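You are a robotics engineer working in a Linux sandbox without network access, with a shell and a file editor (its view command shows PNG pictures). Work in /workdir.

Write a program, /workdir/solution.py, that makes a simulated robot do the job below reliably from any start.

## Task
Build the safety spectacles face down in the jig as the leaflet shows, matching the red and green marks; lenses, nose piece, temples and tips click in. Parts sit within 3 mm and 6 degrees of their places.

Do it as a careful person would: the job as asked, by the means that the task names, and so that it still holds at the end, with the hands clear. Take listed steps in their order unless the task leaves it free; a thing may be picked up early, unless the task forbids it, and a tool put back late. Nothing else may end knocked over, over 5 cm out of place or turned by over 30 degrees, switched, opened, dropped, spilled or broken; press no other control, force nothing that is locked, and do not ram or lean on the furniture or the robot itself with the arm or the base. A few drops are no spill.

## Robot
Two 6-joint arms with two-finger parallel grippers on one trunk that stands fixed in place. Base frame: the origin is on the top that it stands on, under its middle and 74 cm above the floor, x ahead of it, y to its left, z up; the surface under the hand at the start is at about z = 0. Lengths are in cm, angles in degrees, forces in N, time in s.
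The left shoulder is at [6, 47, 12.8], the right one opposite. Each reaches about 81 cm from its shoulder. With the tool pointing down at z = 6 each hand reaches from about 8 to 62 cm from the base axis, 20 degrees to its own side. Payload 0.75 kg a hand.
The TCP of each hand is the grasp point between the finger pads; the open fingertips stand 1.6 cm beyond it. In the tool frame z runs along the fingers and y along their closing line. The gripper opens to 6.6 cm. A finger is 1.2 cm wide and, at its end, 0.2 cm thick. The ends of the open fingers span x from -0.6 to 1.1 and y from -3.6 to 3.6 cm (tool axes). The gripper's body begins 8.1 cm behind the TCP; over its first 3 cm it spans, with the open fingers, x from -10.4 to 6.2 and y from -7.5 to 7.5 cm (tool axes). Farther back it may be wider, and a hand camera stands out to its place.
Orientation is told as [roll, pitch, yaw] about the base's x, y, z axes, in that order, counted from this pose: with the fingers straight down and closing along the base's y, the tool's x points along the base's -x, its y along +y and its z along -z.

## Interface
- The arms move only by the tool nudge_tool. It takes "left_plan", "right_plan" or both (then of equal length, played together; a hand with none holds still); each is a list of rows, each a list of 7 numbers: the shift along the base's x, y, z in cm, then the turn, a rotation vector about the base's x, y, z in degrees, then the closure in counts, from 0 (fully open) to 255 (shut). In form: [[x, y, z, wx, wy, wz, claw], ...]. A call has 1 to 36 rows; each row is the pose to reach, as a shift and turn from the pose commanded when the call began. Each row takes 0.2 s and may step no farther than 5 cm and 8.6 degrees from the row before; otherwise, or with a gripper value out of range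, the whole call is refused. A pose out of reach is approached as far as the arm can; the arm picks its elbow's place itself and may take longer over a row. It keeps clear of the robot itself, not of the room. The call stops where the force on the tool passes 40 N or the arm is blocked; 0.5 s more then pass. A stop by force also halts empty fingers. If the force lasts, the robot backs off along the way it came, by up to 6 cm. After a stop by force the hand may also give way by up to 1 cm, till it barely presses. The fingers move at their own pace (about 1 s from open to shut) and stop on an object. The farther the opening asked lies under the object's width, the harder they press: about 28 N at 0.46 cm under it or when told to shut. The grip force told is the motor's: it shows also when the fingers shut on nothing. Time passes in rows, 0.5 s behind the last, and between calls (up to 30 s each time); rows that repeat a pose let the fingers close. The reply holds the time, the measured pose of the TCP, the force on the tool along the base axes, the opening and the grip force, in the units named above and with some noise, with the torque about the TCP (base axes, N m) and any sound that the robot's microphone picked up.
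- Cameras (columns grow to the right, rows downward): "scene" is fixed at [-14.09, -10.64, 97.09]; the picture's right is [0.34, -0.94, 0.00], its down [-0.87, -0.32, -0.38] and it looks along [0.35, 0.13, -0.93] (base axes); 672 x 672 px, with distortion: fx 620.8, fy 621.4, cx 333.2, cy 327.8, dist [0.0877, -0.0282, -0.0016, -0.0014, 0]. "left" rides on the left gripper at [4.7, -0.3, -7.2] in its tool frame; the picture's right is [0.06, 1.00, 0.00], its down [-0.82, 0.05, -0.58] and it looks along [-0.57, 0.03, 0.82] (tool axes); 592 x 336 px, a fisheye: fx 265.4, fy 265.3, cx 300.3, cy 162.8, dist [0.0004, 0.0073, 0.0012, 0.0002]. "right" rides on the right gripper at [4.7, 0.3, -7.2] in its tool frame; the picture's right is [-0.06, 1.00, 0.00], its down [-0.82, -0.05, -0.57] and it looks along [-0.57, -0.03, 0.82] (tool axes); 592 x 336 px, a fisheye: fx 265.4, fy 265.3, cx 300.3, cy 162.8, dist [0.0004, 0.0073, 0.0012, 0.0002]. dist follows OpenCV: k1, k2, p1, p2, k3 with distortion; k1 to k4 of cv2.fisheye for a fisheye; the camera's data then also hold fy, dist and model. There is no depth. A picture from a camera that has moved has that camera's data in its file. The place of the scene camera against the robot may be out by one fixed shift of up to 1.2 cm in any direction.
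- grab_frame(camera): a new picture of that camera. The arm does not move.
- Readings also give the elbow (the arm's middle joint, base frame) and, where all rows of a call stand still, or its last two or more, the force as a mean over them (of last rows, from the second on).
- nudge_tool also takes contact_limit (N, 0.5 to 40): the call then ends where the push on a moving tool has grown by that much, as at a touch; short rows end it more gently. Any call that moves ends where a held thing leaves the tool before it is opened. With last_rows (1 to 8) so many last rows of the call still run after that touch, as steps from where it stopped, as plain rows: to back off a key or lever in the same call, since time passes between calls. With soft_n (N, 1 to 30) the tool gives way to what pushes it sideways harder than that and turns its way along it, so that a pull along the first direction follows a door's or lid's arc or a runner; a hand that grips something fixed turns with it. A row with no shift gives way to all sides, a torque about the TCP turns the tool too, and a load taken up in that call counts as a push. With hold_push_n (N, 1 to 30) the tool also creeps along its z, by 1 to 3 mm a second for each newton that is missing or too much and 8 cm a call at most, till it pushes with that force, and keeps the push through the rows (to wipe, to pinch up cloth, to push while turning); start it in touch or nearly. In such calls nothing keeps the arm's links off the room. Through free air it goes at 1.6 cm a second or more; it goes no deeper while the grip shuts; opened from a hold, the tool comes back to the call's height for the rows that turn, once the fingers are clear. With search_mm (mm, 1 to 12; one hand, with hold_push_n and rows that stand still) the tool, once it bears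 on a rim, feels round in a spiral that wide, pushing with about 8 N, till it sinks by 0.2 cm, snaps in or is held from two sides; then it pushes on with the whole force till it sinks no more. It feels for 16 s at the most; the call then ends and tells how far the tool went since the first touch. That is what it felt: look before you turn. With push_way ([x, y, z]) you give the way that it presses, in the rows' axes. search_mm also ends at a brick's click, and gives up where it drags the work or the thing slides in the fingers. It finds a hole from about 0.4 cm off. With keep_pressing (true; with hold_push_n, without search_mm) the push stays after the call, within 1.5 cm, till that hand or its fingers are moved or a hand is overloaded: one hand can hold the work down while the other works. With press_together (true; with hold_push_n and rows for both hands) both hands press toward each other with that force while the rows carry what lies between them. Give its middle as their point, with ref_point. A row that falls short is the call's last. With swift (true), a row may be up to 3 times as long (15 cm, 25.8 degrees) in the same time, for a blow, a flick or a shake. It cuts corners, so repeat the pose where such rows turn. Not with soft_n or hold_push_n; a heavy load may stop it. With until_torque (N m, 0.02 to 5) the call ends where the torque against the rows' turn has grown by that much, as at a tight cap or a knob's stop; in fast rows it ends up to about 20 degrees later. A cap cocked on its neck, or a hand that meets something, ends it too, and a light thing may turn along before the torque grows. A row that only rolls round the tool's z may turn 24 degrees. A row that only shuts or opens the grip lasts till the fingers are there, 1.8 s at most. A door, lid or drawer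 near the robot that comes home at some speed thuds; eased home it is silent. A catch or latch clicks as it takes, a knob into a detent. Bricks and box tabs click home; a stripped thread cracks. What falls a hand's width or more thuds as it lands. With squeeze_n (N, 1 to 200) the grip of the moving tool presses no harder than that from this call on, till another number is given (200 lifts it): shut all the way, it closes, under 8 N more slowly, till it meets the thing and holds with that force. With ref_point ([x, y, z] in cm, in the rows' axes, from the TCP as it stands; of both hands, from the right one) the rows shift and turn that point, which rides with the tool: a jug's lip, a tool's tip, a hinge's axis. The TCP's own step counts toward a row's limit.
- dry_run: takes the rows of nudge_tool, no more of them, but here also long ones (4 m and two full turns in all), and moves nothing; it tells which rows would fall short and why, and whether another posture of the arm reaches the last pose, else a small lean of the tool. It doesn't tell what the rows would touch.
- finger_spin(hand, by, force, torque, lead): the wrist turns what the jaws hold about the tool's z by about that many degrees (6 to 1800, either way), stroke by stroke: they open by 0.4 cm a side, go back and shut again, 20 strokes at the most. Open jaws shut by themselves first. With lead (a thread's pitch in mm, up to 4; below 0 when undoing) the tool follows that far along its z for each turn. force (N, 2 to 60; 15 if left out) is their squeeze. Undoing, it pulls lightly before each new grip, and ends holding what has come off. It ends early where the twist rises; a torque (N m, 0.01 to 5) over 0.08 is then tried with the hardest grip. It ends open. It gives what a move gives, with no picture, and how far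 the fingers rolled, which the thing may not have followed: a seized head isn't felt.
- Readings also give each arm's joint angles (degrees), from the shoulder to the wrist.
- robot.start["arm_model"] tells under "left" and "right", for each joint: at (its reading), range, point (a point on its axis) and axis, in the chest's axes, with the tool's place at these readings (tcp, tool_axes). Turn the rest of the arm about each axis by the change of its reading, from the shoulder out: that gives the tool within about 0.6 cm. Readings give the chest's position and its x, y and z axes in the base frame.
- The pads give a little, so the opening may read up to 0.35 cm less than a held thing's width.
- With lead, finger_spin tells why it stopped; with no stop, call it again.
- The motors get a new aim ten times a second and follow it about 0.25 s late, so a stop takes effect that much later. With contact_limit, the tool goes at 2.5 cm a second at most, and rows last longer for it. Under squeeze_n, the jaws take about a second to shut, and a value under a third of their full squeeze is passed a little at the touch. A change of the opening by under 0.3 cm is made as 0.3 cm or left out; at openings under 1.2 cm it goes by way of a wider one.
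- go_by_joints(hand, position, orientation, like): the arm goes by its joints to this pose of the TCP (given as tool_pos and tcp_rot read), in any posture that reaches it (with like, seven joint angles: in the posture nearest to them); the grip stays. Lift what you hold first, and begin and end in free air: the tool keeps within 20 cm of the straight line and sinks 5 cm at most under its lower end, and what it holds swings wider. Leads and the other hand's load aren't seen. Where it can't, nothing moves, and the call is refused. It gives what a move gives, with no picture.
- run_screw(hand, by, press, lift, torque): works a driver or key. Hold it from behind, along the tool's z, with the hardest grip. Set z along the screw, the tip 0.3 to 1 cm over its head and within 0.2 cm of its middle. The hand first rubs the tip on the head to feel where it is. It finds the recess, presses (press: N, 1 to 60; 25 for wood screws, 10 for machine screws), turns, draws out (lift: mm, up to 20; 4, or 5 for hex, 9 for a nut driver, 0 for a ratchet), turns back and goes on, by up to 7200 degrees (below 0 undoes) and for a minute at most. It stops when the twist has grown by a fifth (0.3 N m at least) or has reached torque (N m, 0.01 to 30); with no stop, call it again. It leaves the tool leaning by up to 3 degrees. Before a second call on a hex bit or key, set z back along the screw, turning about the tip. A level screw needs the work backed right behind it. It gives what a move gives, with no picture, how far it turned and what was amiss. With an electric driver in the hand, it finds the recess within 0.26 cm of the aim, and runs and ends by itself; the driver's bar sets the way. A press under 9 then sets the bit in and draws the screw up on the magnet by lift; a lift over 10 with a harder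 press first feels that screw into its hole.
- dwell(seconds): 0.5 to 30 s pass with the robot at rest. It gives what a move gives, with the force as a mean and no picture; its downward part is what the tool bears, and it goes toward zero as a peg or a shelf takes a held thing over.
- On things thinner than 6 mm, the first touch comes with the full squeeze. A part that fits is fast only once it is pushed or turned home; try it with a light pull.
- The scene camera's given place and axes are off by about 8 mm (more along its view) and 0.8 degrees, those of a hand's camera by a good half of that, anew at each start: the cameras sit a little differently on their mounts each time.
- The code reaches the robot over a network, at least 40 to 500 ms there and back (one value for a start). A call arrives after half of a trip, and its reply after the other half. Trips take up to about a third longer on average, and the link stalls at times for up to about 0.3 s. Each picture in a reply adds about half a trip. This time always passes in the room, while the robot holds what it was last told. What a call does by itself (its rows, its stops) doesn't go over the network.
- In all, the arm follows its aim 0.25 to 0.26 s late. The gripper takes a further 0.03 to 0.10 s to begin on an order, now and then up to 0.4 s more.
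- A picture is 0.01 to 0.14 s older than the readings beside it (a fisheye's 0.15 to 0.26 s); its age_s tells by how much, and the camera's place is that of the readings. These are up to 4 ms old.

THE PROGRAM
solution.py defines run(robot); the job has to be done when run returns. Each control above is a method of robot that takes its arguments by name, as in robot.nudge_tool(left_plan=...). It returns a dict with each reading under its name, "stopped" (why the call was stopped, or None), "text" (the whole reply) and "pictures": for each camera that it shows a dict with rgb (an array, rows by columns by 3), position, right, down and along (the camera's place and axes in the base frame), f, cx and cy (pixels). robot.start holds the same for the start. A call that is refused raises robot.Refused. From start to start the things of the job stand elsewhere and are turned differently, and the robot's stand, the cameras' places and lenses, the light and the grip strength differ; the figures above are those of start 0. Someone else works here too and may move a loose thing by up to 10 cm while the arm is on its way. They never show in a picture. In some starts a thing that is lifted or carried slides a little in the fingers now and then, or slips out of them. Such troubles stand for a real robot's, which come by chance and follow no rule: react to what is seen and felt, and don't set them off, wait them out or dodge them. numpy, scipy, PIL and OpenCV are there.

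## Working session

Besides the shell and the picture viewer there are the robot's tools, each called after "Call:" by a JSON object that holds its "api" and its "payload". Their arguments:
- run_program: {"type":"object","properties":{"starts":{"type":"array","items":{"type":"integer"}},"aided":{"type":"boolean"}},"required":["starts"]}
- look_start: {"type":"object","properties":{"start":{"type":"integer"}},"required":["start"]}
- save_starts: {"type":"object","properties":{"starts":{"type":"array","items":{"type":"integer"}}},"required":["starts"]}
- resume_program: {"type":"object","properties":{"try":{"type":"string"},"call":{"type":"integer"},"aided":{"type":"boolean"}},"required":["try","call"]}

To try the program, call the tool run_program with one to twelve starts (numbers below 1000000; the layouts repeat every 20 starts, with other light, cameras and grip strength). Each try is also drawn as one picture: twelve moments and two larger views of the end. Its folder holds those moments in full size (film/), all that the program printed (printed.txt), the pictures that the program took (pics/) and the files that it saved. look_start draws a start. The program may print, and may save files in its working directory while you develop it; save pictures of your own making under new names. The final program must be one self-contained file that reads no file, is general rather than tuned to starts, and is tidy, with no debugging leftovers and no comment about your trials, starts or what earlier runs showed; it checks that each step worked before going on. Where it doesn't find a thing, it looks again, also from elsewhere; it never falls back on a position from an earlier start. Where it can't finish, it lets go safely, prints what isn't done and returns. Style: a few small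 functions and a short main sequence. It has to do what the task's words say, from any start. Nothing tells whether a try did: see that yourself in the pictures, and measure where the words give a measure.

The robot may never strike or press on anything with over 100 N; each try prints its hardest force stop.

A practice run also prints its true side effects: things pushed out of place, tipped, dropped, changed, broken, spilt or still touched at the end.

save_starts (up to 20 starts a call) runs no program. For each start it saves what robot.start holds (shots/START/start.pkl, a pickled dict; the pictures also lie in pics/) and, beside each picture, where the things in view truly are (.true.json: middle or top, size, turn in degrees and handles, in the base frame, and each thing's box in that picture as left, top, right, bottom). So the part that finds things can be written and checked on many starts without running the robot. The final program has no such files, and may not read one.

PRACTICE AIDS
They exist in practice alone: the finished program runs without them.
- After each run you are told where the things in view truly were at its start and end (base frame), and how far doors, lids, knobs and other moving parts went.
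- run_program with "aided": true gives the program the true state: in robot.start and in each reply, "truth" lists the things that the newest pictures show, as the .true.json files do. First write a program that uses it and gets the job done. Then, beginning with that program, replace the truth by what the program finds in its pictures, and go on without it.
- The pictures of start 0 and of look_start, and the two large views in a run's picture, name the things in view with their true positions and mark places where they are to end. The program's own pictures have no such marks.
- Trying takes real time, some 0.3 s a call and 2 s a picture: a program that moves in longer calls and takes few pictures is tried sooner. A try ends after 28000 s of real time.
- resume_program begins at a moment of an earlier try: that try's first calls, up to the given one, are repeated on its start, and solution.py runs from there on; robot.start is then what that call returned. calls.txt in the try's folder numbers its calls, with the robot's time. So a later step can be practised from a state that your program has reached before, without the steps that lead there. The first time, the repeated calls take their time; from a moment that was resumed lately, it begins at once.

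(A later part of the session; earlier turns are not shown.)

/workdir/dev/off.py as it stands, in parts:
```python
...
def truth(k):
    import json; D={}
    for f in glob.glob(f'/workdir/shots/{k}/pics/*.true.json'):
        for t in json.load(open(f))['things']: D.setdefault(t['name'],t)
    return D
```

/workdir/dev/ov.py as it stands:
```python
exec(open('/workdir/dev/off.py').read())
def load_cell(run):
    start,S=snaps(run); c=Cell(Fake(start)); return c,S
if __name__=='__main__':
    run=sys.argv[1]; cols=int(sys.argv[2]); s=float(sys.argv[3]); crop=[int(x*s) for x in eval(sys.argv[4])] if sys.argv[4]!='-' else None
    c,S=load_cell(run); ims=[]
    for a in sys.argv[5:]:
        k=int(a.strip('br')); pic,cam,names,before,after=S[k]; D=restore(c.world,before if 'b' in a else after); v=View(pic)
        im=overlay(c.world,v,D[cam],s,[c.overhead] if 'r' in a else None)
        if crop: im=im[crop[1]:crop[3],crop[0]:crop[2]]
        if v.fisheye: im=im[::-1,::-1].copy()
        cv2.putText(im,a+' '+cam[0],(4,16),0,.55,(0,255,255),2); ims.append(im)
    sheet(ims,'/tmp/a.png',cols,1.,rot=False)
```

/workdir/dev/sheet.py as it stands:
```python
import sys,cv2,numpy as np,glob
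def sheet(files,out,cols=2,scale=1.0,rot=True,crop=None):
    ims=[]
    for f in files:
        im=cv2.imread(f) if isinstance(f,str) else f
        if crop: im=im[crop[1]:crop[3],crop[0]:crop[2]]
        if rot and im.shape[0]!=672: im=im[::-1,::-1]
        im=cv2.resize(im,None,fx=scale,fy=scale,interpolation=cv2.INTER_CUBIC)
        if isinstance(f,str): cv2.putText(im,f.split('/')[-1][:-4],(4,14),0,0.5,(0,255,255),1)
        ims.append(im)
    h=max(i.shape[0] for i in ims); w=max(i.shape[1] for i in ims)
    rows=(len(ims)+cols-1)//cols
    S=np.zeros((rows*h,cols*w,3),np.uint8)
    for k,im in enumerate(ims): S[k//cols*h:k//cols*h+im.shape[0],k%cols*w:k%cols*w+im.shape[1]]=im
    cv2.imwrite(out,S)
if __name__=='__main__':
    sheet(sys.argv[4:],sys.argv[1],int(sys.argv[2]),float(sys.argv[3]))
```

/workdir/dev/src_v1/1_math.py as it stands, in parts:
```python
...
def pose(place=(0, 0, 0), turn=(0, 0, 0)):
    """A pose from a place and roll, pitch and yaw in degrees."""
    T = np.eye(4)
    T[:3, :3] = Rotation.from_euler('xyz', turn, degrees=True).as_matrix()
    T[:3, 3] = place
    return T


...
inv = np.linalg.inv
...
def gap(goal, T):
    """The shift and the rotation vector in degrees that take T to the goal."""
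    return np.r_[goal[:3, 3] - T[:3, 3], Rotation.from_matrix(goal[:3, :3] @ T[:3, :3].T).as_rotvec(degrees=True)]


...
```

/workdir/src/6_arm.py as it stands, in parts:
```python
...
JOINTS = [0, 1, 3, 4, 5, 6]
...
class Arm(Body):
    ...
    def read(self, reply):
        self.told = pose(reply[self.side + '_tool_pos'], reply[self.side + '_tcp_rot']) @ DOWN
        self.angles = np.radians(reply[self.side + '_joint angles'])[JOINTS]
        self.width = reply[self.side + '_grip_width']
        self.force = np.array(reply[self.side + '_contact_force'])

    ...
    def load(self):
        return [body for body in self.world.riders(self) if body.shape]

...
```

View /tmp/a.png

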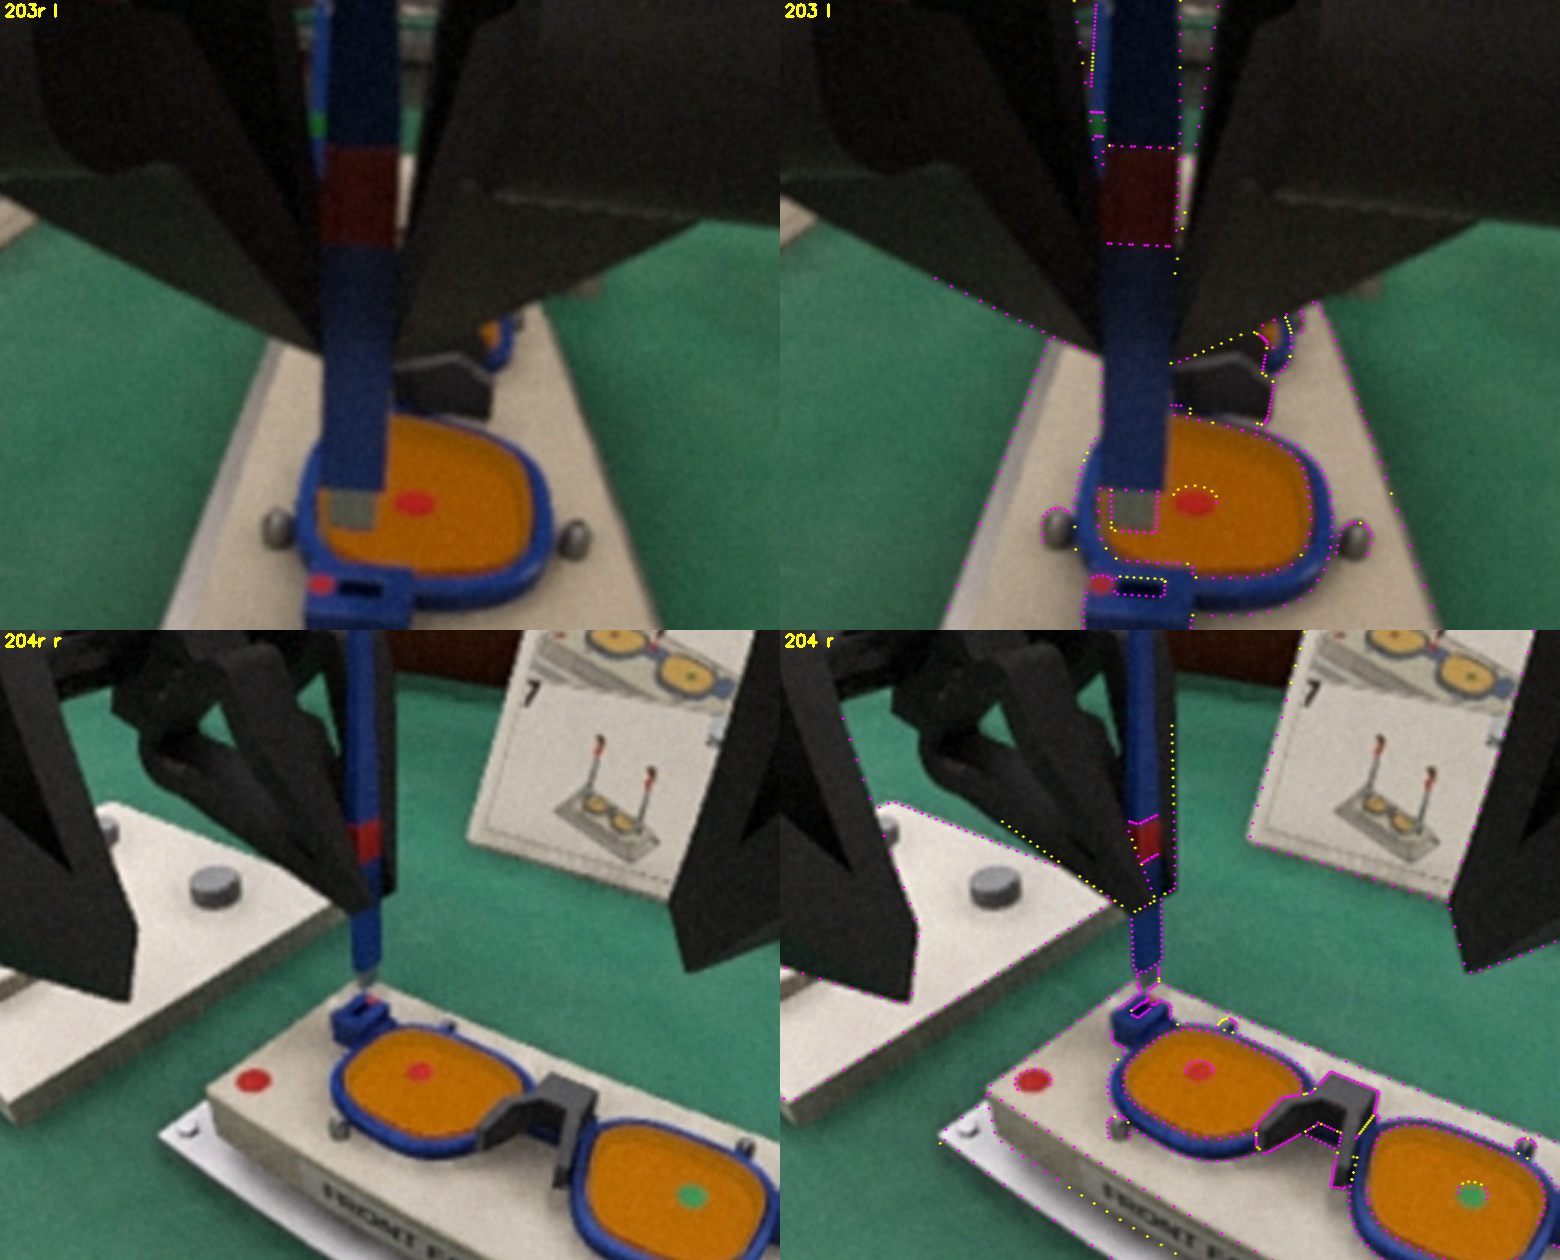

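```bash
cd /workdir && cat > dev/tr.py <<'EOF'
exec(open('/workdir/dev/off.py').read())
run=sys.argv[1]; a,b=int(sys.argv[2]),int(sys.argv[3])
C={c[0]:c for c in pickle.load(open(f'/workdir/runs/{run}/calls.pkl','rb'))}; TRC=pickle.load(open(f'/workdir/runs/{run}/trace.pkl','rb'))
for n0,n1,goal,T,args,k in TRC:
    if not a<=n0<=b or n0==n1: continue
    side=[x for x in C[n1][2] if x.endswith('plan')][0][:-5]
    told=lambda n: pose(C[n][3][side+'_tool_pos'],C[n][3][side+'_tcp_rot'])
    print('sink',n0,args,k)
    for n in range(n0+1,n1+1):
        B=told(n)@inv(told(n1))@T; w=-gap(goal,B)
        print('  ',n,'cmd',np.array(C[n][2][side+'_plan'][-1][:3]),'off',w[:3],w[3:].round(1),'F',np.array(C[n][3][side+'_contact_force']).round(0),'q',np.array(C[n][3][side+'_joint angles'])[JOINTS])
EOF
python dev/tr.py 029_start11 1142 1228
```

```text
sink 1143 (0.25, 10) {}
   1144 cmd [ 0.06 -0.04 -0.25] off [-0.06  0.07  0.6 ] [0.1 0.1 0. ] F [ 1. -0.  2.] q [ 48.4   3.5 119.9  48.   36.2 -73.3]
   1145 cmd [ 0.03 -0.03 -0.25] off [-0.    0.03  0.19] [0.2 0.2 0.1] F [ 0. -0.  1.] q [ 48.4   4.2 119.9  48.5  35.9 -73.9]
   1146 cmd [ 0.   -0.02 -0.2 ] off [0.08 0.03 0.16] [0.1 0.1 0.1] F [ 0. -0.  2.] q [ 48.3   4.2 120.   48.7  35.8 -74.3]
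   1147 cmd [-0.04 -0.01 -0.17] off [ 0.11  0.   -0.03] [0.1 0.1 0.2] F [ 2. -0.  3.] q [ 48.3   4.4 120.1  49.2  35.4 -74.8]
sink 1149 (0.2, 10) {'care': 8}
   1150 cmd [-0.06  0.04 -0.05] off [0.06 0.07 0.64] [0.3 0.3 0. ] F [ 0. -1.  2.] q [ 48.3   4.5 120.3  49.4  35.4 -75. ]
   1151 cmd [-0.03 -0.03 -0.05] off [0.06 0.07 0.61] [0.3 0.3 0. ] F [0. 1. 2.] q [ 48.3   4.5 120.3  49.4  35.3 -75. ]
   1152 cmd [-0.03 -0.03 -0.05] off [0.02 0.08 0.57] [0.3 0.3 0. ] F [ 1. -1.  2.] q [ 48.3   4.5 120.4  49.5  35.2 -75. ]
   1153 cmd [-0.01 -0.04 -0.05] off [0.02 0.07 0.48] [0.4 0.4 0.2] F [1. 0. 2.] q [ 48.4   4.6 120.4  49.6  35.1 -75.1]
   1154 cmd [-0.01 -0.04 -0.05] off [0.03 0.06 0.43] [0.4 0.4 0.2] F [1. 1. 3.] q [ 48.4   4.7 120.5  49.7  35.  -75.2]
   1155 cmd [-0.02 -0.04 -0.05] off [0.01 0.05 0.37] [0.4 0.4 0.2] F [-0.  0.  2.] q [ 48.4   4.8 120.5  49.8  34.9 -75.4]
   1156 cmd [-0.01 -0.04 -0.05] off [-0.02  0.02  0.22] [0.4 0.4 0.1] F [1. 1. 2.] q [ 48.5   5.  120.5  49.9  34.8 -75.5]
   1157 cmd [ 0.02 -0.02 -0.05] off [-0.03 -0.01  0.06] [0.5 0.5 0.1] F [0. 0. 2.] q [ 48.5   5.2 120.5  50.1  34.7 -75.7]
   1158 cmd [ 0.03  0.01 -0.05] off [-0.04 -0.01  0.04] [0.5 0.5 0.1] F [0. 1. 2.] q [ 48.5   5.2 120.5  50.2  34.7 -75.7]
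   1159 cmd [ 0.04  0.01 -0.05] off [-0.06 -0.02 -0.01] [0.6 0.5 0.1] F [-2.  1.  1.] q [ 48.5   5.3 120.5  50.2  34.7 -75.7]
sink 1159 (0.15, 4.5) {}
   1160 cmd [ 0.04  0.01 -0.15] off [-0.05 -0.04  0.53] [ 0.6  0.5 -0.1] F [-1.  1.  2.] q [ 48.5   5.5 120.5  50.4  34.7 -76.2]
   1161 cmd [ 0.02  0.03 -0.15] off [ 0.02 -0.08  0.42] [ 0.6  0.5 -0.1] F [-1.  1.  3.] q [ 48.5   5.7 120.5  50.8  34.5 -76.6]
   1162 cmd [-0.02  0.04 -0.15] off [ 0.1  -0.11  0.4 ] [ 0.4  0.4 -0.1] F [ 0. -0.  2.] q [ 48.4   5.8 120.6  51.2  34.3 -77.1]
   1163 cmd [-0.05  0.06 -0.15] off [ 0.11 -0.12  0.36] [ 0.3  0.4 -0. ] F [ 0. -0.  4.] q [ 48.4   5.8 120.7  51.5  34.2 -77.4]
   1164 cmd [-0.06  0.06 -0.15] off [ 0.14 -0.15  0.36] [0.1 0.3 0.1] F [ 0. -0.  7.] q [ 48.4   5.8 120.8  52.   34.  -77.8]
sink 1171 (0.25, 10) {}
   1172 cmd [-0.04  0.01 -0.25] off [0.1  0.14 1.05] [-0.1 -0.3  0.3] F [ 4. -4. -1.] q [ 48.2   3.  119.7  47.7  36.4 -73.3]
   1173 cmd [-0.07 -0.05 -0.25] off [0.09 0.02 1.07] [-0.3 -0.4  0.3] F [ 3. -2. -1.] q [ 48.4   3.  119.8  47.9  36.1 -73.5]
   1174 cmd [-0.05  0.01 -0.25] off [0.04 0.07 0.93] [-0.4 -0.5  0.2] F [ 3. -3. -1.] q [ 48.4   2.9 120.2  48.4  35.7 -74.2]
   1175 cmd [-0.03 -0.02 -0.25] off [ 0.05 -0.06  0.96] [-0.8 -0.8  0.2] F [ 3. -3.  1.] q [ 48.5   2.9 120.3  49.1  35.3 -74.9]
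   1176 cmd [-0.03  0.04 -0.25] off [-0.   -0.01  0.79] [-0.9 -0.9  0.2] F [ 2. -2.  2.] q [ 48.5   2.9 120.8  49.9  34.9 -75.8]
   1177 cmd [-0.01  0.03 -0.25] off [-0.05 -0.06  0.69] [-1.3 -1.1  0.1] F [ 2. -2.  2.] q [ 48.6   2.9 121.2  50.8  34.4 -76.9]
   1178 cmd [ 0.02  0.04 -0.25] off [-0.03 -0.1   0.71] [-1.6 -1.2 -0. ] F [-0. -1.  2.] q [ 48.5   2.9 121.2  51.4  34.4 -77.7]
   1179 cmd [ 0.01  0.06 -0.25] off [-0.02 -0.1   0.41] [-1.5 -1.2 -0.2] F [ 0. -2.  2.] q [ 48.4   3.3 121.5  52.1  34.1 -78.6]
   1180 cmd [ 0.01  0.05 -0.25] off [-0.04 -0.02  0.2 ] [-1.6 -1.2  0.1] F [0. 0. 2.] q [ 48.4   3.4 121.9  52.7  33.7 -79.1]
   1181 cmd [ 0.04  0.02 -0.2 ] off [-0.04 -0.01 -0.01] [-1.6 -1.2 -0.1] F [-0. -1.  2.] q [ 48.4   3.6 122.   53.2  33.7 -79.9]
sink 1183 (0.2, 10) {'care': 8}
   1184 cmd [ 0.03  0.07 -0.05] off [-0.09  0.07  0.56] [-1.4 -1.  -0.3] F [0. 0. 2.] q [ 48.3   3.8 122.2  53.5  33.6 -80.4]
   1185 cmd [ 0.04 -0.03 -0.05] off [-0.05  0.12  0.51] [-1.3 -1.  -0.2] F [-0.  0.  1.] q [ 48.2   3.9 122.2  53.5  33.6 -80.4]
   1186 cmd [ 0.02 -0.06 -0.05] off [-0.03  0.1   0.49] [-1.3 -1.  -0.1] F [0. 1. 2.] q [ 48.2   3.9 122.2  53.5  33.6 -80.4]
   1187 cmd [ 0.01 -0.05 -0.05] off [-0.    0.12  0.24] [-1.1 -0.8 -0.1] F [-2.  1.  2.] q [ 48.2   4.3 122.2  53.7  33.4 -80.6]
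   1188 cmd [ 0.   -0.06 -0.05] off [-0.02  0.06  0.23] [-1.2 -0.9 -0.1] F [-0.  2.  1.] q [ 48.3   4.3 122.2  53.8  33.3 -80.6]
   1189 cmd [ 0.01 -0.04 -0.05] off [-0.05  0.02  0.21] [-1.2 -0.9 -0.1] F [0. 2. 2.] q [ 48.3   4.4 122.2  54.   33.2 -80.8]
   1190 cmd [ 0.04 -0.02 -0.05] off [-0.02 -0.01  0.01] [-1.2 -0.8 -0.1] F [0. 2. 2.] q [ 48.3   4.7 122.2  54.3  33.1 -81.2]
sink 1190 (0.15, 4.5) {}
   1191 cmd [ 0.01  0.01 -0.15] off [-0.03 -0.06  0.55] [-1.3 -0.9 -0.3] F [-1.  0.  1.] q [ 48.3   4.9 122.2  54.8  33.  -81.9]
   1192 cmd [ 0.01  0.04 -0.15] off [ 0.05 -0.09  0.56] [-1.4 -1.  -0.3] F [ 0. -1.  3.] q [ 48.3   5.  122.3  55.1  32.9 -82.3]
   1193 cmd [-0.03  0.05 -0.15] off [ 0.05 -0.09  0.48] [-1.5 -1.1 -0.2] F [ 0. -1.  3.] q [ 48.2   5.  122.4  55.4  32.7 -82.6]
   1194 cmd [-0.03  0.05 -0.15] off [ 0.01 -0.05  0.37] [-1.5 -1.1 -0.2] F [ 1. -1.  2.] q [ 48.2   5.  122.6  55.8  32.6 -83.1]
   1195 cmd [-0.02  0.04 -0.15] off [ 0.05 -0.1   0.37] [-1.7 -1.1 -0.1] F [ 0. -0.  4.] q [ 48.2   5.1 122.7  56.2  32.4 -83.5]
   1196 cmd [-0.03  0.05 -0.15] off [ 0.09 -0.1   0.39] [-1.8 -1.1 -0. ] F [ 0. -0.  5.] q [ 48.2   5.1 122.7  56.6  32.3 -83.7]
   1197 cmd [-0.05  0.05 -0.15] off [ 0.11 -0.14  0.4 ] [-2.  -1.1  0.2] F [ 2.  2. 10.] q [ 48.2   5.1 122.8  57.   32.2 -84. ]
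sink 1204 (0.25, 10) {}
   1205 cmd [ 0.   -0.07 -0.25] off [-0.06  0.12  0.78] [ 0.   0.3 -0.1] F [-2.  2.  0.] q [ 47.9   3.6 119.3  48.   37.6 -74.4]
   1206 cmd [ 0.01 -0.06 -0.25] off [0.01 0.04 0.63] [ 0.   0.3 -0.2] F [-0.  1.  2.] q [ 47.9   3.9 119.3  48.4  37.4 -75. ]
   1207 cmd [-0.03 -0.03 -0.25] off [ 0.06 -0.02  0.41] [ 0.   0.3 -0.1] F [-2.  1.  2.] q [ 47.9   4.3 119.3  48.7  37.1 -75.3]
   1208 cmd [-0.04  0.01 -0.25] off [ 0.16 -0.14  0.31] [-0.2  0.1 -0. ] F [ 0. -0.  1.] q [ 47.9   4.6 119.3  49.3  36.7 -76. ]
   1209 cmd [-0.08  0.07 -0.25] off [ 0.18 -0.2   0.16] [-0.3 -0.  -0. ] F [ 1. -0.  1.] q [ 48.    4.7 119.6  49.9  36.2 -76.7]
   1210 cmd [-0.09  0.1  -0.16] off [ 0.15 -0.21 -0.03] [-0.3 -0.   0.1] F [1. 1. 2.] q [ 48.    4.9 119.8  50.3  36.  -77. ]
sink 1212 (0.2, 10) {'care': 8}
   1213 cmd [-0.06  0.16 -0.05] off [-0.01 -0.09  0.53] [-0.2  0.2 -0.3] F [ 0. -1.  2.] q [ 48.    4.9 120.1  50.5  35.9 -77.5]
   1214 cmd [ 0.    0.05 -0.05] off [-0.11  0.    0.42] [-0.1  0.4 -0.4] F [ 1. -2.  2.] q [ 48.    4.9 120.3  50.6  35.9 -77.6]
   1215 cmd [ 0.05 -0.   -0.05] off [-0.05  0.04  0.37] [-0.1  0.3 -0.3] F [ 0. -1.  1.] q [ 47.9   4.9 120.4  50.7  35.9 -77.8]
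   1216 cmd [ 0.03 -0.03 -0.05] off [-0.05  0.05  0.35] [-0.1  0.3 -0.2] F [ 0. -0.  1.] q [ 47.9   5.  120.4  50.7  35.9 -77.8]
   1217 cmd [ 0.03 -0.03 -0.05] off [-0.06  0.04  0.35] [-0.2  0.3 -0.3] F [-0.  0.  2.] q [ 47.9   5.  120.4  50.9  35.9 -78. ]
   1218 cmd [ 0.03 -0.02 -0.05] off [-0.05  0.03  0.34] [-0.2  0.3 -0.3] F [ 0. -0.  1.] q [ 47.9   5.  120.4  51.   35.8 -78.1]
   1219 cmd [ 0.03 -0.02 -0.05] off [-0.02  0.01  0.3 ] [-0.2  0.3 -0.3] F [0. 0. 2.] q [ 47.9   5.1 120.4  51.2  35.7 -78.4]
   1220 cmd [ 0.01 -0.   -0.19] off [0.02 0.01 0.14] [-0.2  0.3 -0.3] F [0. 0. 1.] q [ 47.9   5.3 120.5  51.5  35.5 -78.7]
   1221 cmd [-0.02 -0.   -0.05] off [0.02 0.02 0.11] [-0.2  0.3 -0.3] F [1. 0. 1.] q [ 47.9   5.4 120.5  51.5  35.5 -78.8]
   1222 cmd [-0.02 -0.01 -0.05] off [0.02 0.04 0.09] [-0.2  0.3 -0.2] F [ 0. -0.  2.] q [ 47.9   5.4 120.5  51.5  35.5 -78.8]
   1223 cmd [-0.02 -0.03 -0.05] off [ 0.05  0.   -0.05] [-0.1  0.4 -0.2] F [0. 0. 2.] q [ 47.9   5.6 120.5  51.7  35.3 -78.9]
sink 1223 (0.15, 4.5) {}
   1224 cmd [-0.04 -0.   -0.15] off [-0.01 -0.1   0.53] [-0.2  0.3 -0.1] F [0. 0. 2.] q [ 48.    5.7 120.6  51.9  35.1 -79. ]
   1225 cmd [ 0.    0.06 -0.15] off [-0.1  -0.01  0.42] [-0.2  0.3 -0.4] F [ 1. -1.  2.] q [ 48.    5.7 120.8  52.2  35.  -79.6]
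   1226 cmd [ 0.04  0.01 -0.15] off [-0.05 -0.07  0.39] [-0.4  0.2 -0.4] F [-1.  1.  4.] q [ 48.    5.8 120.9  52.7  34.9 -80.2]
   1227 cmd [ 0.02  0.04 -0.15] off [ 0.01 -0.14  0.39] [-0.7  0.2 -0.4] F [-1.  1.  6.] q [ 47.9   5.9 120.9  53.3  34.8 -80.8]
   1228 cmd [-0.    0.07 -0.15] off [ 0.05 -0.17  0.39] [-0.8  0.2 -0.3] F [-0.  2.  9.] q [ 47.8   5.9 120.9  53.6  34.7 -81. ]
```

```bash
cd /workdir && awk '/MARK gretip0/,/FINAL/' runs/029_start11/log.txt | grep -E "look|face|take|enter" | cut -c1-190 | head -16; python - <<'EOF'
import pickle
H=pickle.load(open('/workdir/runs/029_start11/truth.pkl','rb'))
for n,T in H:
    if n>1699:
        print(n,[(t['centre'],t['yaw'],t['tilt']) for t in T if 'tip' in t['name'] and t['centre'][1]<0])
EOF
```

```text
1708  2160    look 267 r 0.9s ben:0.93 fra:0.46 gretip:0.98  |gretip moved [ 0.09  0.14  0.21 -0.07  0.07 -0.29]
1710  2162    look 268 r 0.9s ben:0.97 fra:0.86 gretip:0.94  |gretip moved [ 0.04 -0.01  0.03  0.   -0.03 -0.03]
1721  2175    look 269 r 0.8s ben:0.89 gretip:0.96  |gretip moved [-0.02  0.05  0.06 -0.08 -0.67 -0.17] |fra moved [-0.05  0.01  0.01 -0.02  0.02  0.02]
1721  2175   take gretip [  3.79 -20.13  -7.37   0.34  -6.66   0.39] (err [-0.35 -0.26  0.07] tilt 5 yaw -90.0 z 8.0) inhand [-0.04 -0.04 -0.04 -0.32 -0.44  0.46] grip right direct w1.01 ope
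1727  2201   face l True far 22 az 141 el 24
1728  2201    look 270 r 0.3s ben:0.98 fra:1.00 gretip:0.96  |gretip moved [ 0.01  0.01 -0.   -0.02 -0.12 -0.05] |fra moved [-0.14 -0.13 -0.13 -0.19 -0.04  0.17]
1729  2201    look 271 l 0.2s ben:0.96 gretip:1.00  |gretip moved [ 0.12 -0.05  0.06 -0.07 -0.05 -0.15] |fra moved [ 0.12  0.02  0.01  0.03  0.07 -0.07]
1734  2206    look 272 r 0.3s ben:0.99 fra:1.00 gretip:0.97  |gretip moved [-0.   -0.    0.    0.02 -0.03 -0.15] |fra moved [ 0.01 -0.    0.01 -0.   -0.04 -0.05]
1735  2206    look 273 l 0.2s ben:0.97 gretip:0.81  |gretip moved [-0.01 -0.04 -0.   -0.09  0.    0.  ] |fra moved [-0.01 -0.02 -0.    0.01  0.04 -0.05]
1754  2225   enter False gretip [ 0.07  0.06  1.68  0.74  0.29 -0.85] (err [ 0.06 -0.13  0.  ] tilt 5 yaw -90.0 z 17.2)
1758  2229    look 274 r 0.2s ben:0.98 fra:1.00 gretip:0.91  |gretip moved [ 0.   -0.    0.   -0.05 -0.05 -0.14] |fra moved [ 0.   -0.01  0.01 -0.02 -0.09  0.08]
1759  2229    look 275 l 0.2s ben:0.92 gretip:0.94  |gretip moved [ 0.01 -0.02  0.05 -0.12 -0.07 -0.01] |fra moved [0.01 0.02 0.01 0.01 0.   0.04]
1765  2235    look 276 r 0.3s ben:1.00 fra:1.00 gretip:0.94  |gretip moved [ 0.   -0.    0.    0.09 -0.08 -0.07] |fra moved [-0.   -0.01  0.01  0.04  0.04 -0.03]
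1766  2235    look 277 l 0.2s ben:0.94 gretip:0.96  |gretip moved [-0.01 -0.02 -0.   -0.27 -0.04  0.05] |fra moved [-0.01 -0.   -0.   -0.01 -0.01 -0.01]
1783  2253   enter False gretip [ 0.16  0.03  1.71  0.65 -0.3  -0.85] (err [ 0.12 -0.17  0.02] tilt 4 yaw -90.0 z 17.2)
1786  2255    look 278 r 0.3s ben:0.99 fra:1.00 gretip:0.93  |gretip moved [ 0.   -0.01  0.01 -0.31 -0.13 -0.08] |fra moved [ 0.01 -0.02  0.01  0.02 -0.06  0.1 ]
1700 [([29.9, -25.5, 4.0], -90.0, 3)]
1701 [([29.9, -25.5, 4.0], -90.0, 3)]
1702 [([29.9, -25.5, 4.0], -90.0, 3)]
1703 [([29.9, -25.5, 4.0], -90.0, 3)]
1704 [([29.9, -25.5, 4.0], -90.0, 3)]
1705 [([29.9, -25.5, 4.0], -90.0, 3)]
1706 [([29.9, -25.5, 4.0], -90.0, 3)]
1707 [([29.9, -25.5, 4.0], -90.0, 3)]
1708 [([29.9, -25.5, 4.0], -90.0, 3)]
1709 [([29.9, -25.5, 4.0], -90.0, 3)]
1710 [([29.9, -25.5, 4.0], -90.0, 3)]
1711 [([29.9, -25.5, 4.0], -90.0, 3)]
1712 [([29.9, -25.5, 4.0], -90.0, 3)]
1713 [([29.9, -25.5, 4.0], -90.0, 3)]
1714 [([29.9, -25.5, 4.0], -90.0, 3)]
1715 [([29.9, -25.5, 4.0], -90.0, 3)]
1716 [([29.9, -25.5, 4.0], -90.0, 3)]
1717 [([29.9, -25.3, 4.0], -91.0, 5)]
1718 [([29.9, -25.3, 4.1], -91.0, 5)]
1719 [([29.9, -25.3, 6.6], -90.0, 5)]
1720 [([30.0, -25.2, 8.0], -90.0, 5)]
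1721 [([30.0, -25.2, 8.0], -90.0, 5)]
1722 [([29.5, -14.3, 16.2], -89.0, 7)]
1723 [([26.4, -5.3, 20.6], -90.0, 4)]
1724 [([26.4, -5.1, 19.6], -90.0, 5)]
1725 [([26.4, -5.1, 19.5], -90.0, 5)]
1726 [([26.4, -5.1, 19.5], -90.0, 5)]
1727 [([26.4, -5.1, 19.5], -90.0, 5)]
1728 [([26.4, -5.1, 19.5], -90.0, 5)]
1729 [([26.4, -5.1, 19.5], -90.0, 5)]
1730 [([26.6, -4.9, 19.0], -90.0, 5)]
1731 [([26.5, -5.1, 18.6], -90.0, 5)]
1732 [([26.4, -5.2, 18.2], -90.0, 5)]
1733 [([26.3, -5.1, 18.2], -90.0, 5)]
1734 [([26.3, -5.2, 18.2], -90.0, 5)]
1735 [([26.3, -5.2, 18.1], -90.0, 5)]
1736 [([26.3, -5.1, 18.1], -90.0, 5)]
1737 [([26.3, -5.1, 18.1], -90.0, 5)]
1738 [([26.2, -5.1, 17.9], -90.0, 5)]
1739 [([26.2, -5.1, 17.9], -90.0, 5)]
1740 [([26.2, -5.1, 17.9], -90.0, 5)]
1741 [([26.1, -5.1, 17.8], -90.0, 5)]
1742 [([26.1, -5.1, 17.7], -90.0, 5)]
1743 [([26.1, -5.1, 17.7], -90.0, 5)]
1744 [([26.1, -5.1, 17.7], -90.0, 5)]
1745 [([26.2, -5.2, 17.6], -90.0, 5)]
1746 [([26.2, -5.2, 17.6], -90.0, 5)]
1747 [([26.2, -5.2, 17.5], -90.0, 5)]
1748 [([26.2, -5.2, 17.5], -90.0, 5)]
1749 [([26.2, -5.2, 17.4], -90.0, 5)]
1750 [([26.2, -5.2, 17.3], -90.0, 5)]
1751 [([26.2, -5.1, 17.2], -90.0, 5)]
1752 [([26.2, -5.1, 17.2], -90.0, 4)]
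1753 [([26.2, -5.1, 17.2], -90.0, 4)]
1754 [([26.3, -5.1, 17.2], -90.0, 5)]
1755 [([26.2, -5.3, 17.2], -90.0, 5)]
1756 [([26.2, -5.3, 18.9], -90.0, 5)]
1757 [([26.4, -5.2, 19.7], -89.0, 5)]
1758 [([26.4, -5.2, 19.7], -89.0, 5)]
1759 [([26.4, -5.2, 19.7], -89.0, 5)]
1760 [([26.6, -5.0, 19.2], -89.0, 4)]
1761 [([26.5, -5.1, 18.8], -89.0, 4)]
1762 [([26.5, -5.2, 18.4], -90.0, 5)]
1763 [([26.3, -5.2, 18.3], -90.0, 4)]
1764 [([26.3, -5.2, 18.1], -90.0, 4)]
1765 [([26.3, -5.2, 18.1], -90.0, 4)]
1766 [([26.2, -5.2, 18.1], -90.0, 4)]
1767 [([26.2, -5.1, 18.0], -89.0, 4)]
1768 [([26.2, -5.2, 17.8], -90.0, 4)]
1769 [([26.2, -5.2, 17.8], -90.0, 4)]
1770 [([26.2, -5.2, 17.7], -90.0, 4)]
1771 [([26.2, -5.2, 17.7], -90.0, 4)]
1772 [([26.2, -5.1, 17.6], -90.0, 4)]
1773 [([26.2, -5.1, 17.5], -90.0, 4)]
1774 [([26.1, -5.1, 17.4], -90.0, 4)]
1775 [([26.1, -5.2, 17.3], -89.0, 4)]
1776 [([26.1, -5.1, 17.3], -89.0, 4)]
1777 [([26.1, -5.1, 17.2], -89.0, 4)]
1778 [([26.1, -5.1, 17.2], -89.0, 4)]
1779 [([26.1, -5.1, 17.2], -89.0, 4)]
1780 [([26.1, -5.1, 17.2], -89.0, 4)]
1781 [([26.2, -5.1, 17.2], -89.0, 3)]
1782 [([26.2, -5.0, 17.2], -90.0, 3)]
1783 [([26.4, -5.1, 17.2], -90.0, 4)]
1784 [([26.3, -5.2, 17.2], -89.0, 5)]
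1785 [([26.3, -5.2, 19.3], -90.0, 4)]
1786 [([26.3, -5.2, 19.4], -90.0, 4)]
1787 [([26.3, -5.2, 19.4], -90.0, 4)]
1788 [([26.1, -5.0, 19.3], -89.0, 4)]
1789 [([26.2, -5.0, 19.2], -89.0, 4)]
1790 [([26.3, -5.0, 19.1], -88.0, 4)]
1791 [([26.2, -5.1, 18.9], -88.0, 4)]
1792 [([26.3, -5.0, 18.7], -89.0, 4)]
1793 [([26.2, -5.1, 18.5], -89.0, 4)]
1794 [([26.3, -5.0, 18.3], -88.0, 4)]
1795 [([26.2, -5.2, 18.0], -88.0, 4)]
1796 [([26.2, -5.2, 18.0], -88.0, 4)]
1797 [([26.2, -5.2, 18.0], -88.0, 4)]
1798 [([26.3, -5.2, 17.8], -89.0, 4)]
1799 [([26.3, -5.2, 17.8], -89.0, 4)]
1800 [([26.3, -5.2, 17.8], -89.0, 4)]
1801 [([26.3, -5.2, 17.7], -89.0, 4)]
1802 [([26.2, -5.2, 17.6], -89.0, 4)]
1803 [([26.3, -5.2, 17.6], -89.0, 4)]
1804 [([26.3, -5.2, 17.6], -89.0, 4)]
1805 [([26.3, -5.2, 17.6], -89.0, 4)]
1806 [([26.2, -5.1, 17.5], -89.0, 4)]
1807 [([26.2, -5.1, 17.5], -89.0, 3)]
1808 [([26.2, -5.1, 17.4], -89.0, 3)]
1809 [([26.2, -5.1, 17.4], -89.0, 4)]
1810 [([26.1, -5.2, 17.2], -88.0, 3)]
1811 [([26.1, -5.1, 17.2], -88.0, 3)]
1812 [([26.1, -5.1, 17.2], -89.0, 3)]
1813 [([26.2, -5.1, 17.2], -89.0, 3)]
1814 [([26.2, -5.1, 17.2], -89.0, 3)]
1815 [([26.3, -5.1, 17.2], -89.0, 3)]
1816 [([26.3, -5.1, 17.2], -89.0, 3)]
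1817 [([26.1, -5.3, 17.2], -89.0, 4)]
1818 [([26.2, -5.2, 19.0], -89.0, 4)]
1819 [([26.2, -5.3, 19.4], -88.0, 5)]
1820 [([26.2, -5.3, 19.4], -88.0, 5)]
1821 [([26.2, -5.3, 19.5], -88.0, 5)]
1822 [([26.4, -5.2, 19.0], -89.0, 5)]
1823 [([26.5, -5.2, 18.9], -89.0, 5)]
1824 [([26.5, -5.2, 18.6], -89.0, 5)]
1825 [([26.4, -5.2, 18.4], -89.0, 5)]
1826 [([26.3, -5.3, 18.2], -89.0, 5)]
1827 [([26.3, -5.3, 18.1], -89.0, 5)]
1828 [([26.3, -5.3, 18.1], -89.0, 5)]
1829 [([26.3, -5.3, 18.1], -89.0, 5)]
1830 [([26.3, -5.2, 18.0], -89.0, 5)]
1831 [([26.3, -5.2, 17.9], -89.0, 5)]
1832 [([26.2, -5.2, 17.7], -89.0, 5)]
1833 [([26.1, -5.3, 17.6], -89.0, 5)]
1834 [([26.1, -5.3, 17.6], -89.0, 5)]
1835 [([26.1, -5.2, 17.6], -89.0, 5)]
1836 [([26.1, -5.2, 17.5], -89.0, 5)]
1837 [([26.1, -5.2, 17.4], -89.0, 5)]
1838 [([26.2, -5.2, 17.4], -89.0, 5)]
1839 [([26.2, -5.2, 17.3], -89.0, 5)]
1840 [([26.3, -5.2, 17.2], -89.0, 5)]
1841 [([26.3, -5.2, 17.2], -89.0, 4)]
1842 [([26.4, -5.2, 17.2], -89.0, 4)]
1843 [([26.3, -5.3, 16.9], -89.0, 5)]
1844 [([26.3, -5.4, 16.7], -89.0, 4)]
1845 [([26.2, -5.3, 16.7], -89.0, 4)]
1846 [([26.2, -5.3, 16.6], -89.0, 4)]
1847 [([26.3, -5.2, 16.5], -89.0, 4)]
1848 [([26.3, -5.2, 16.4], -90.0, 4)]
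1849 [([26.2, -5.2, 16.2], -90.0, 3)]
1850 [([26.2, -5.2, 16.1], -90.0, 3)]
1851 [([26.2, -5.2, 16.0], -90.0, 3)]
1852 [([26.2, -5.2, 16.0], -90.0, 3)]
1853 [([26.2, -5.2, 15.9], -90.0, 2)]
1854 [([26.2, -5.2, 15.8], -90.0, 2)]
1855 [([26.2, -5.3, 15.6], -90.0, 2)]
1856 [([26.2, -5.3, 15.4], -90.0, 2)]
1857 [([26.2, -5.3, 15.4], -90.0, 2)]
1858 [([26.1, -5.2, 15.4], -90.0, 1)]
1859 [([26.1, -5.2, 15.4], -90.0, 1)]
1860 [([26.1, -5.2, 15.4], -90.0, 1)]
1861 [([26.1, -5.2, 15.4], -90.0, 1)]
1862 [([26.1, -5.2, 15.4], -90.0, 1)]
1863 [([26.1, -5.2, 15.4], -90.0, 1)]
1864 [([26.1, -5.2, 15.4], -90.0, 1)]
1865 [([26.1, -5.2, 15.4], -90.0, 1)]
1866 [([26.1, -5.2, 15.4], -90.0, 1)]
1867 [([26.1, -5.2, 15.4], -90.0, 1)]
1868 [([26.1, -5.2, 15.4], -90.0, 1)]
1869 [([26.1, -5.2, 15.4], -90.0, 1)]
1870 [([26.1, -5.2, 15.4], -90.0, 1)]
```

```bash
cd /workdir && tail -16 runs/029_start11/log.txt | cut -c1-150 | head -5; python dev/ov.py 029_start11 2 5 "(225,10,375,150)" 268 272 273 287 && echo ok
```

```text
1856  2322     sink 12 off [0.05 0.1  0.5 ] F [ 3.  1. 14.] lead [-0.49 -0.37 -1.8 ]
1857  2323   enter True gretip [-0.01 -0.13 -0.02  1.07 -0.57 -0.61] (err [-0.08 -0.15  0.09] tilt 2 yaw -90.0 z 15.4)
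1861  2328   let_go r w2.39 gretip [-0.01 -0.13 -0.02  1.07 -0.57 -0.61] (err [-0.08 -0.15  0.09] tilt 1 yaw -90.0 z 15.4) gretem [-0.02 -0.01 -0.01 -
1862  2328    look 286 r 0.4s ben:0.99 fra:0.87 gretem:0.16  |fra moved [ 0.02  0.13 -0.08  0.12 -0.29 -0.84]
1863  2328    look 287 l 0.2s ben:0.93  |fra moved [-0.    0.   -0.    0.06 -0.06  0.01]
ok
```

View /tmp/a.png

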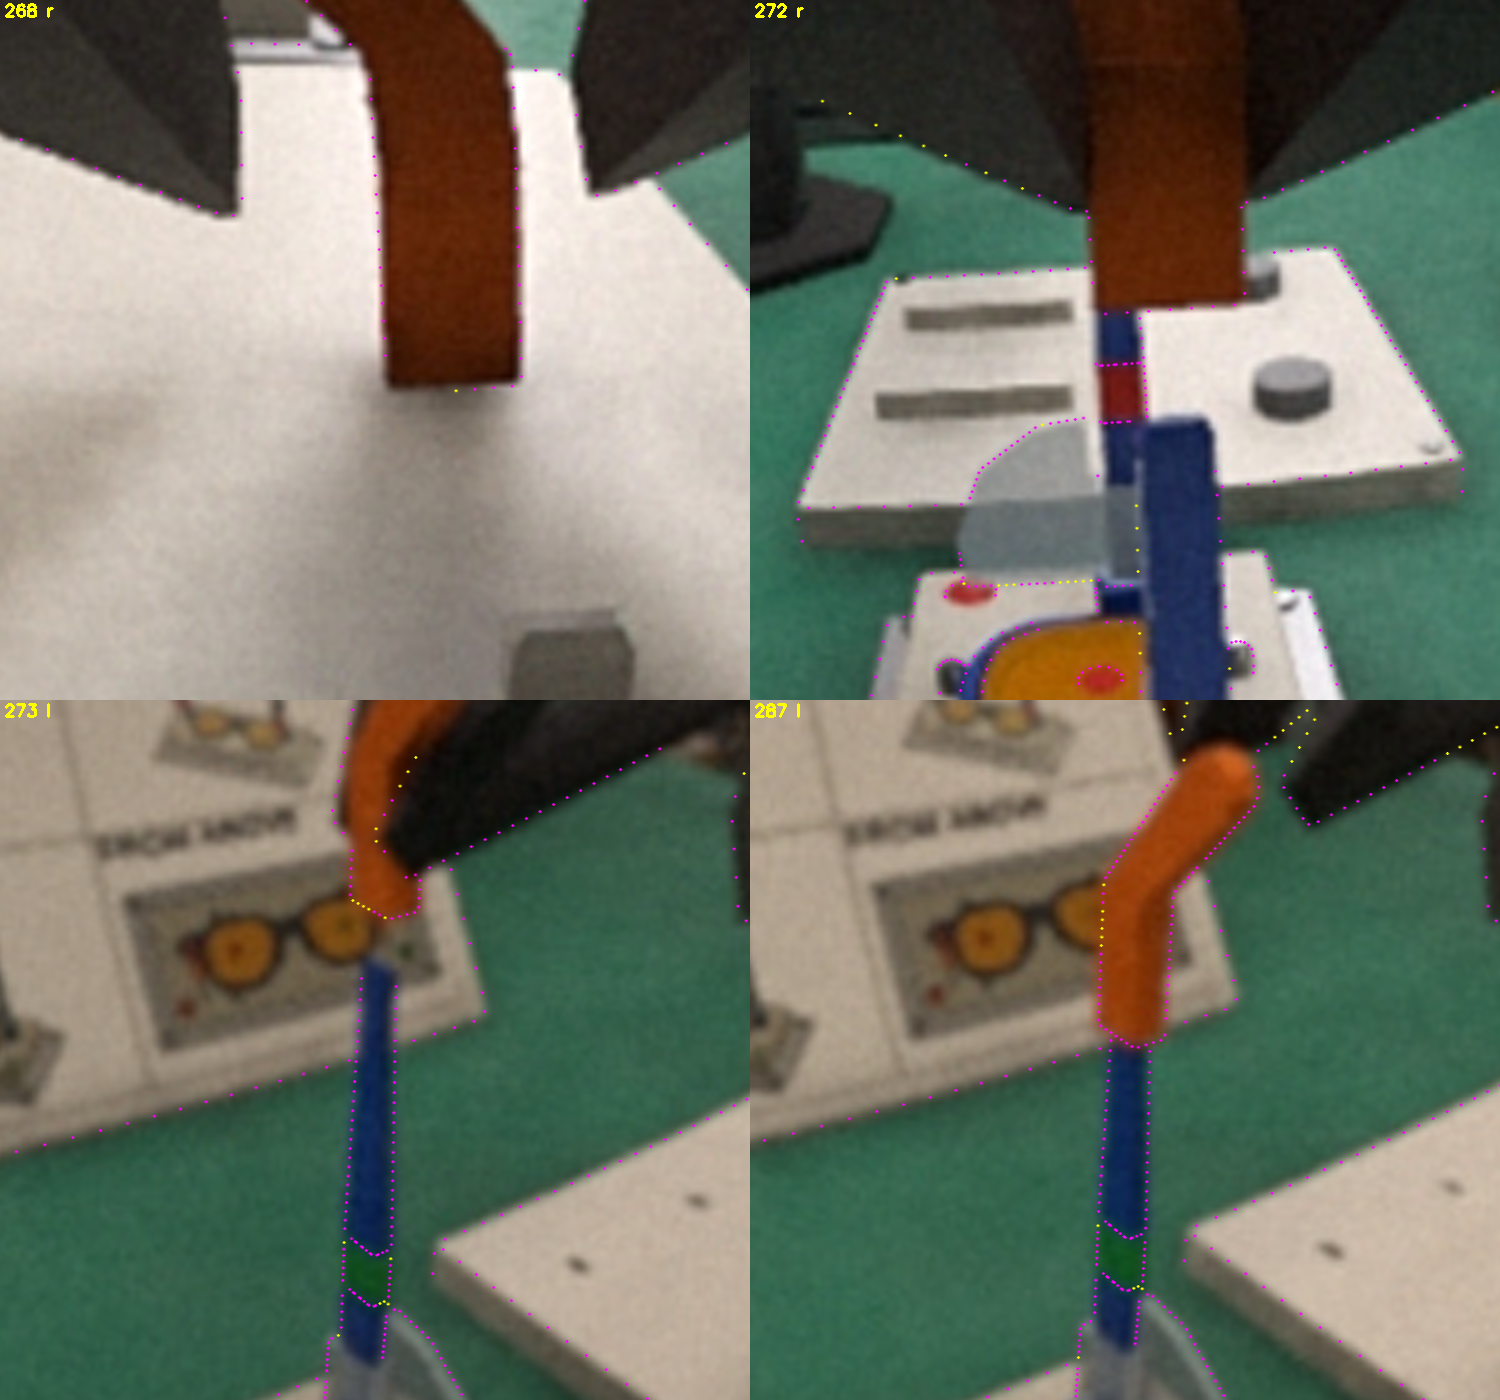

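```bash
cd /workdir && grep -E "look 26[3-6]" runs/029_start11/log.txt | cut -c1-150; python dev/ov.py 029_start11 2 4 "(200,40,400,300)" 265 265r && echo ok
```

```text
1656  2088    look 263 r 0.1s ben:0.98 redtip:0.94  |redtip moved [-0.06 -0.1  -0.25  0.79  2.51 -0.31] |fra moved [-0.08 -0.11 -0.21 -0.06  0.13  0.1
1657  2088    look 264 l 0.6s ben:0.95 fra:0.97 redtip:1.00  |redtip moved [-0.01 -0.02 -0.02 -0.17  0.03  0.07] |fra moved [-0.    0.    0.    0.01  
1698  2130    look 265 r 0.2s ben:0.98  |fra moved [ 0.06  0.01 -0.13  0.01 -0.32  0.23]
1699  2130    look 266 l 0.7s ben:0.93 fra:0.97  |fra moved [ 0.01 -0.03 -0.01  0.01  0.09  0.31]
ok
```

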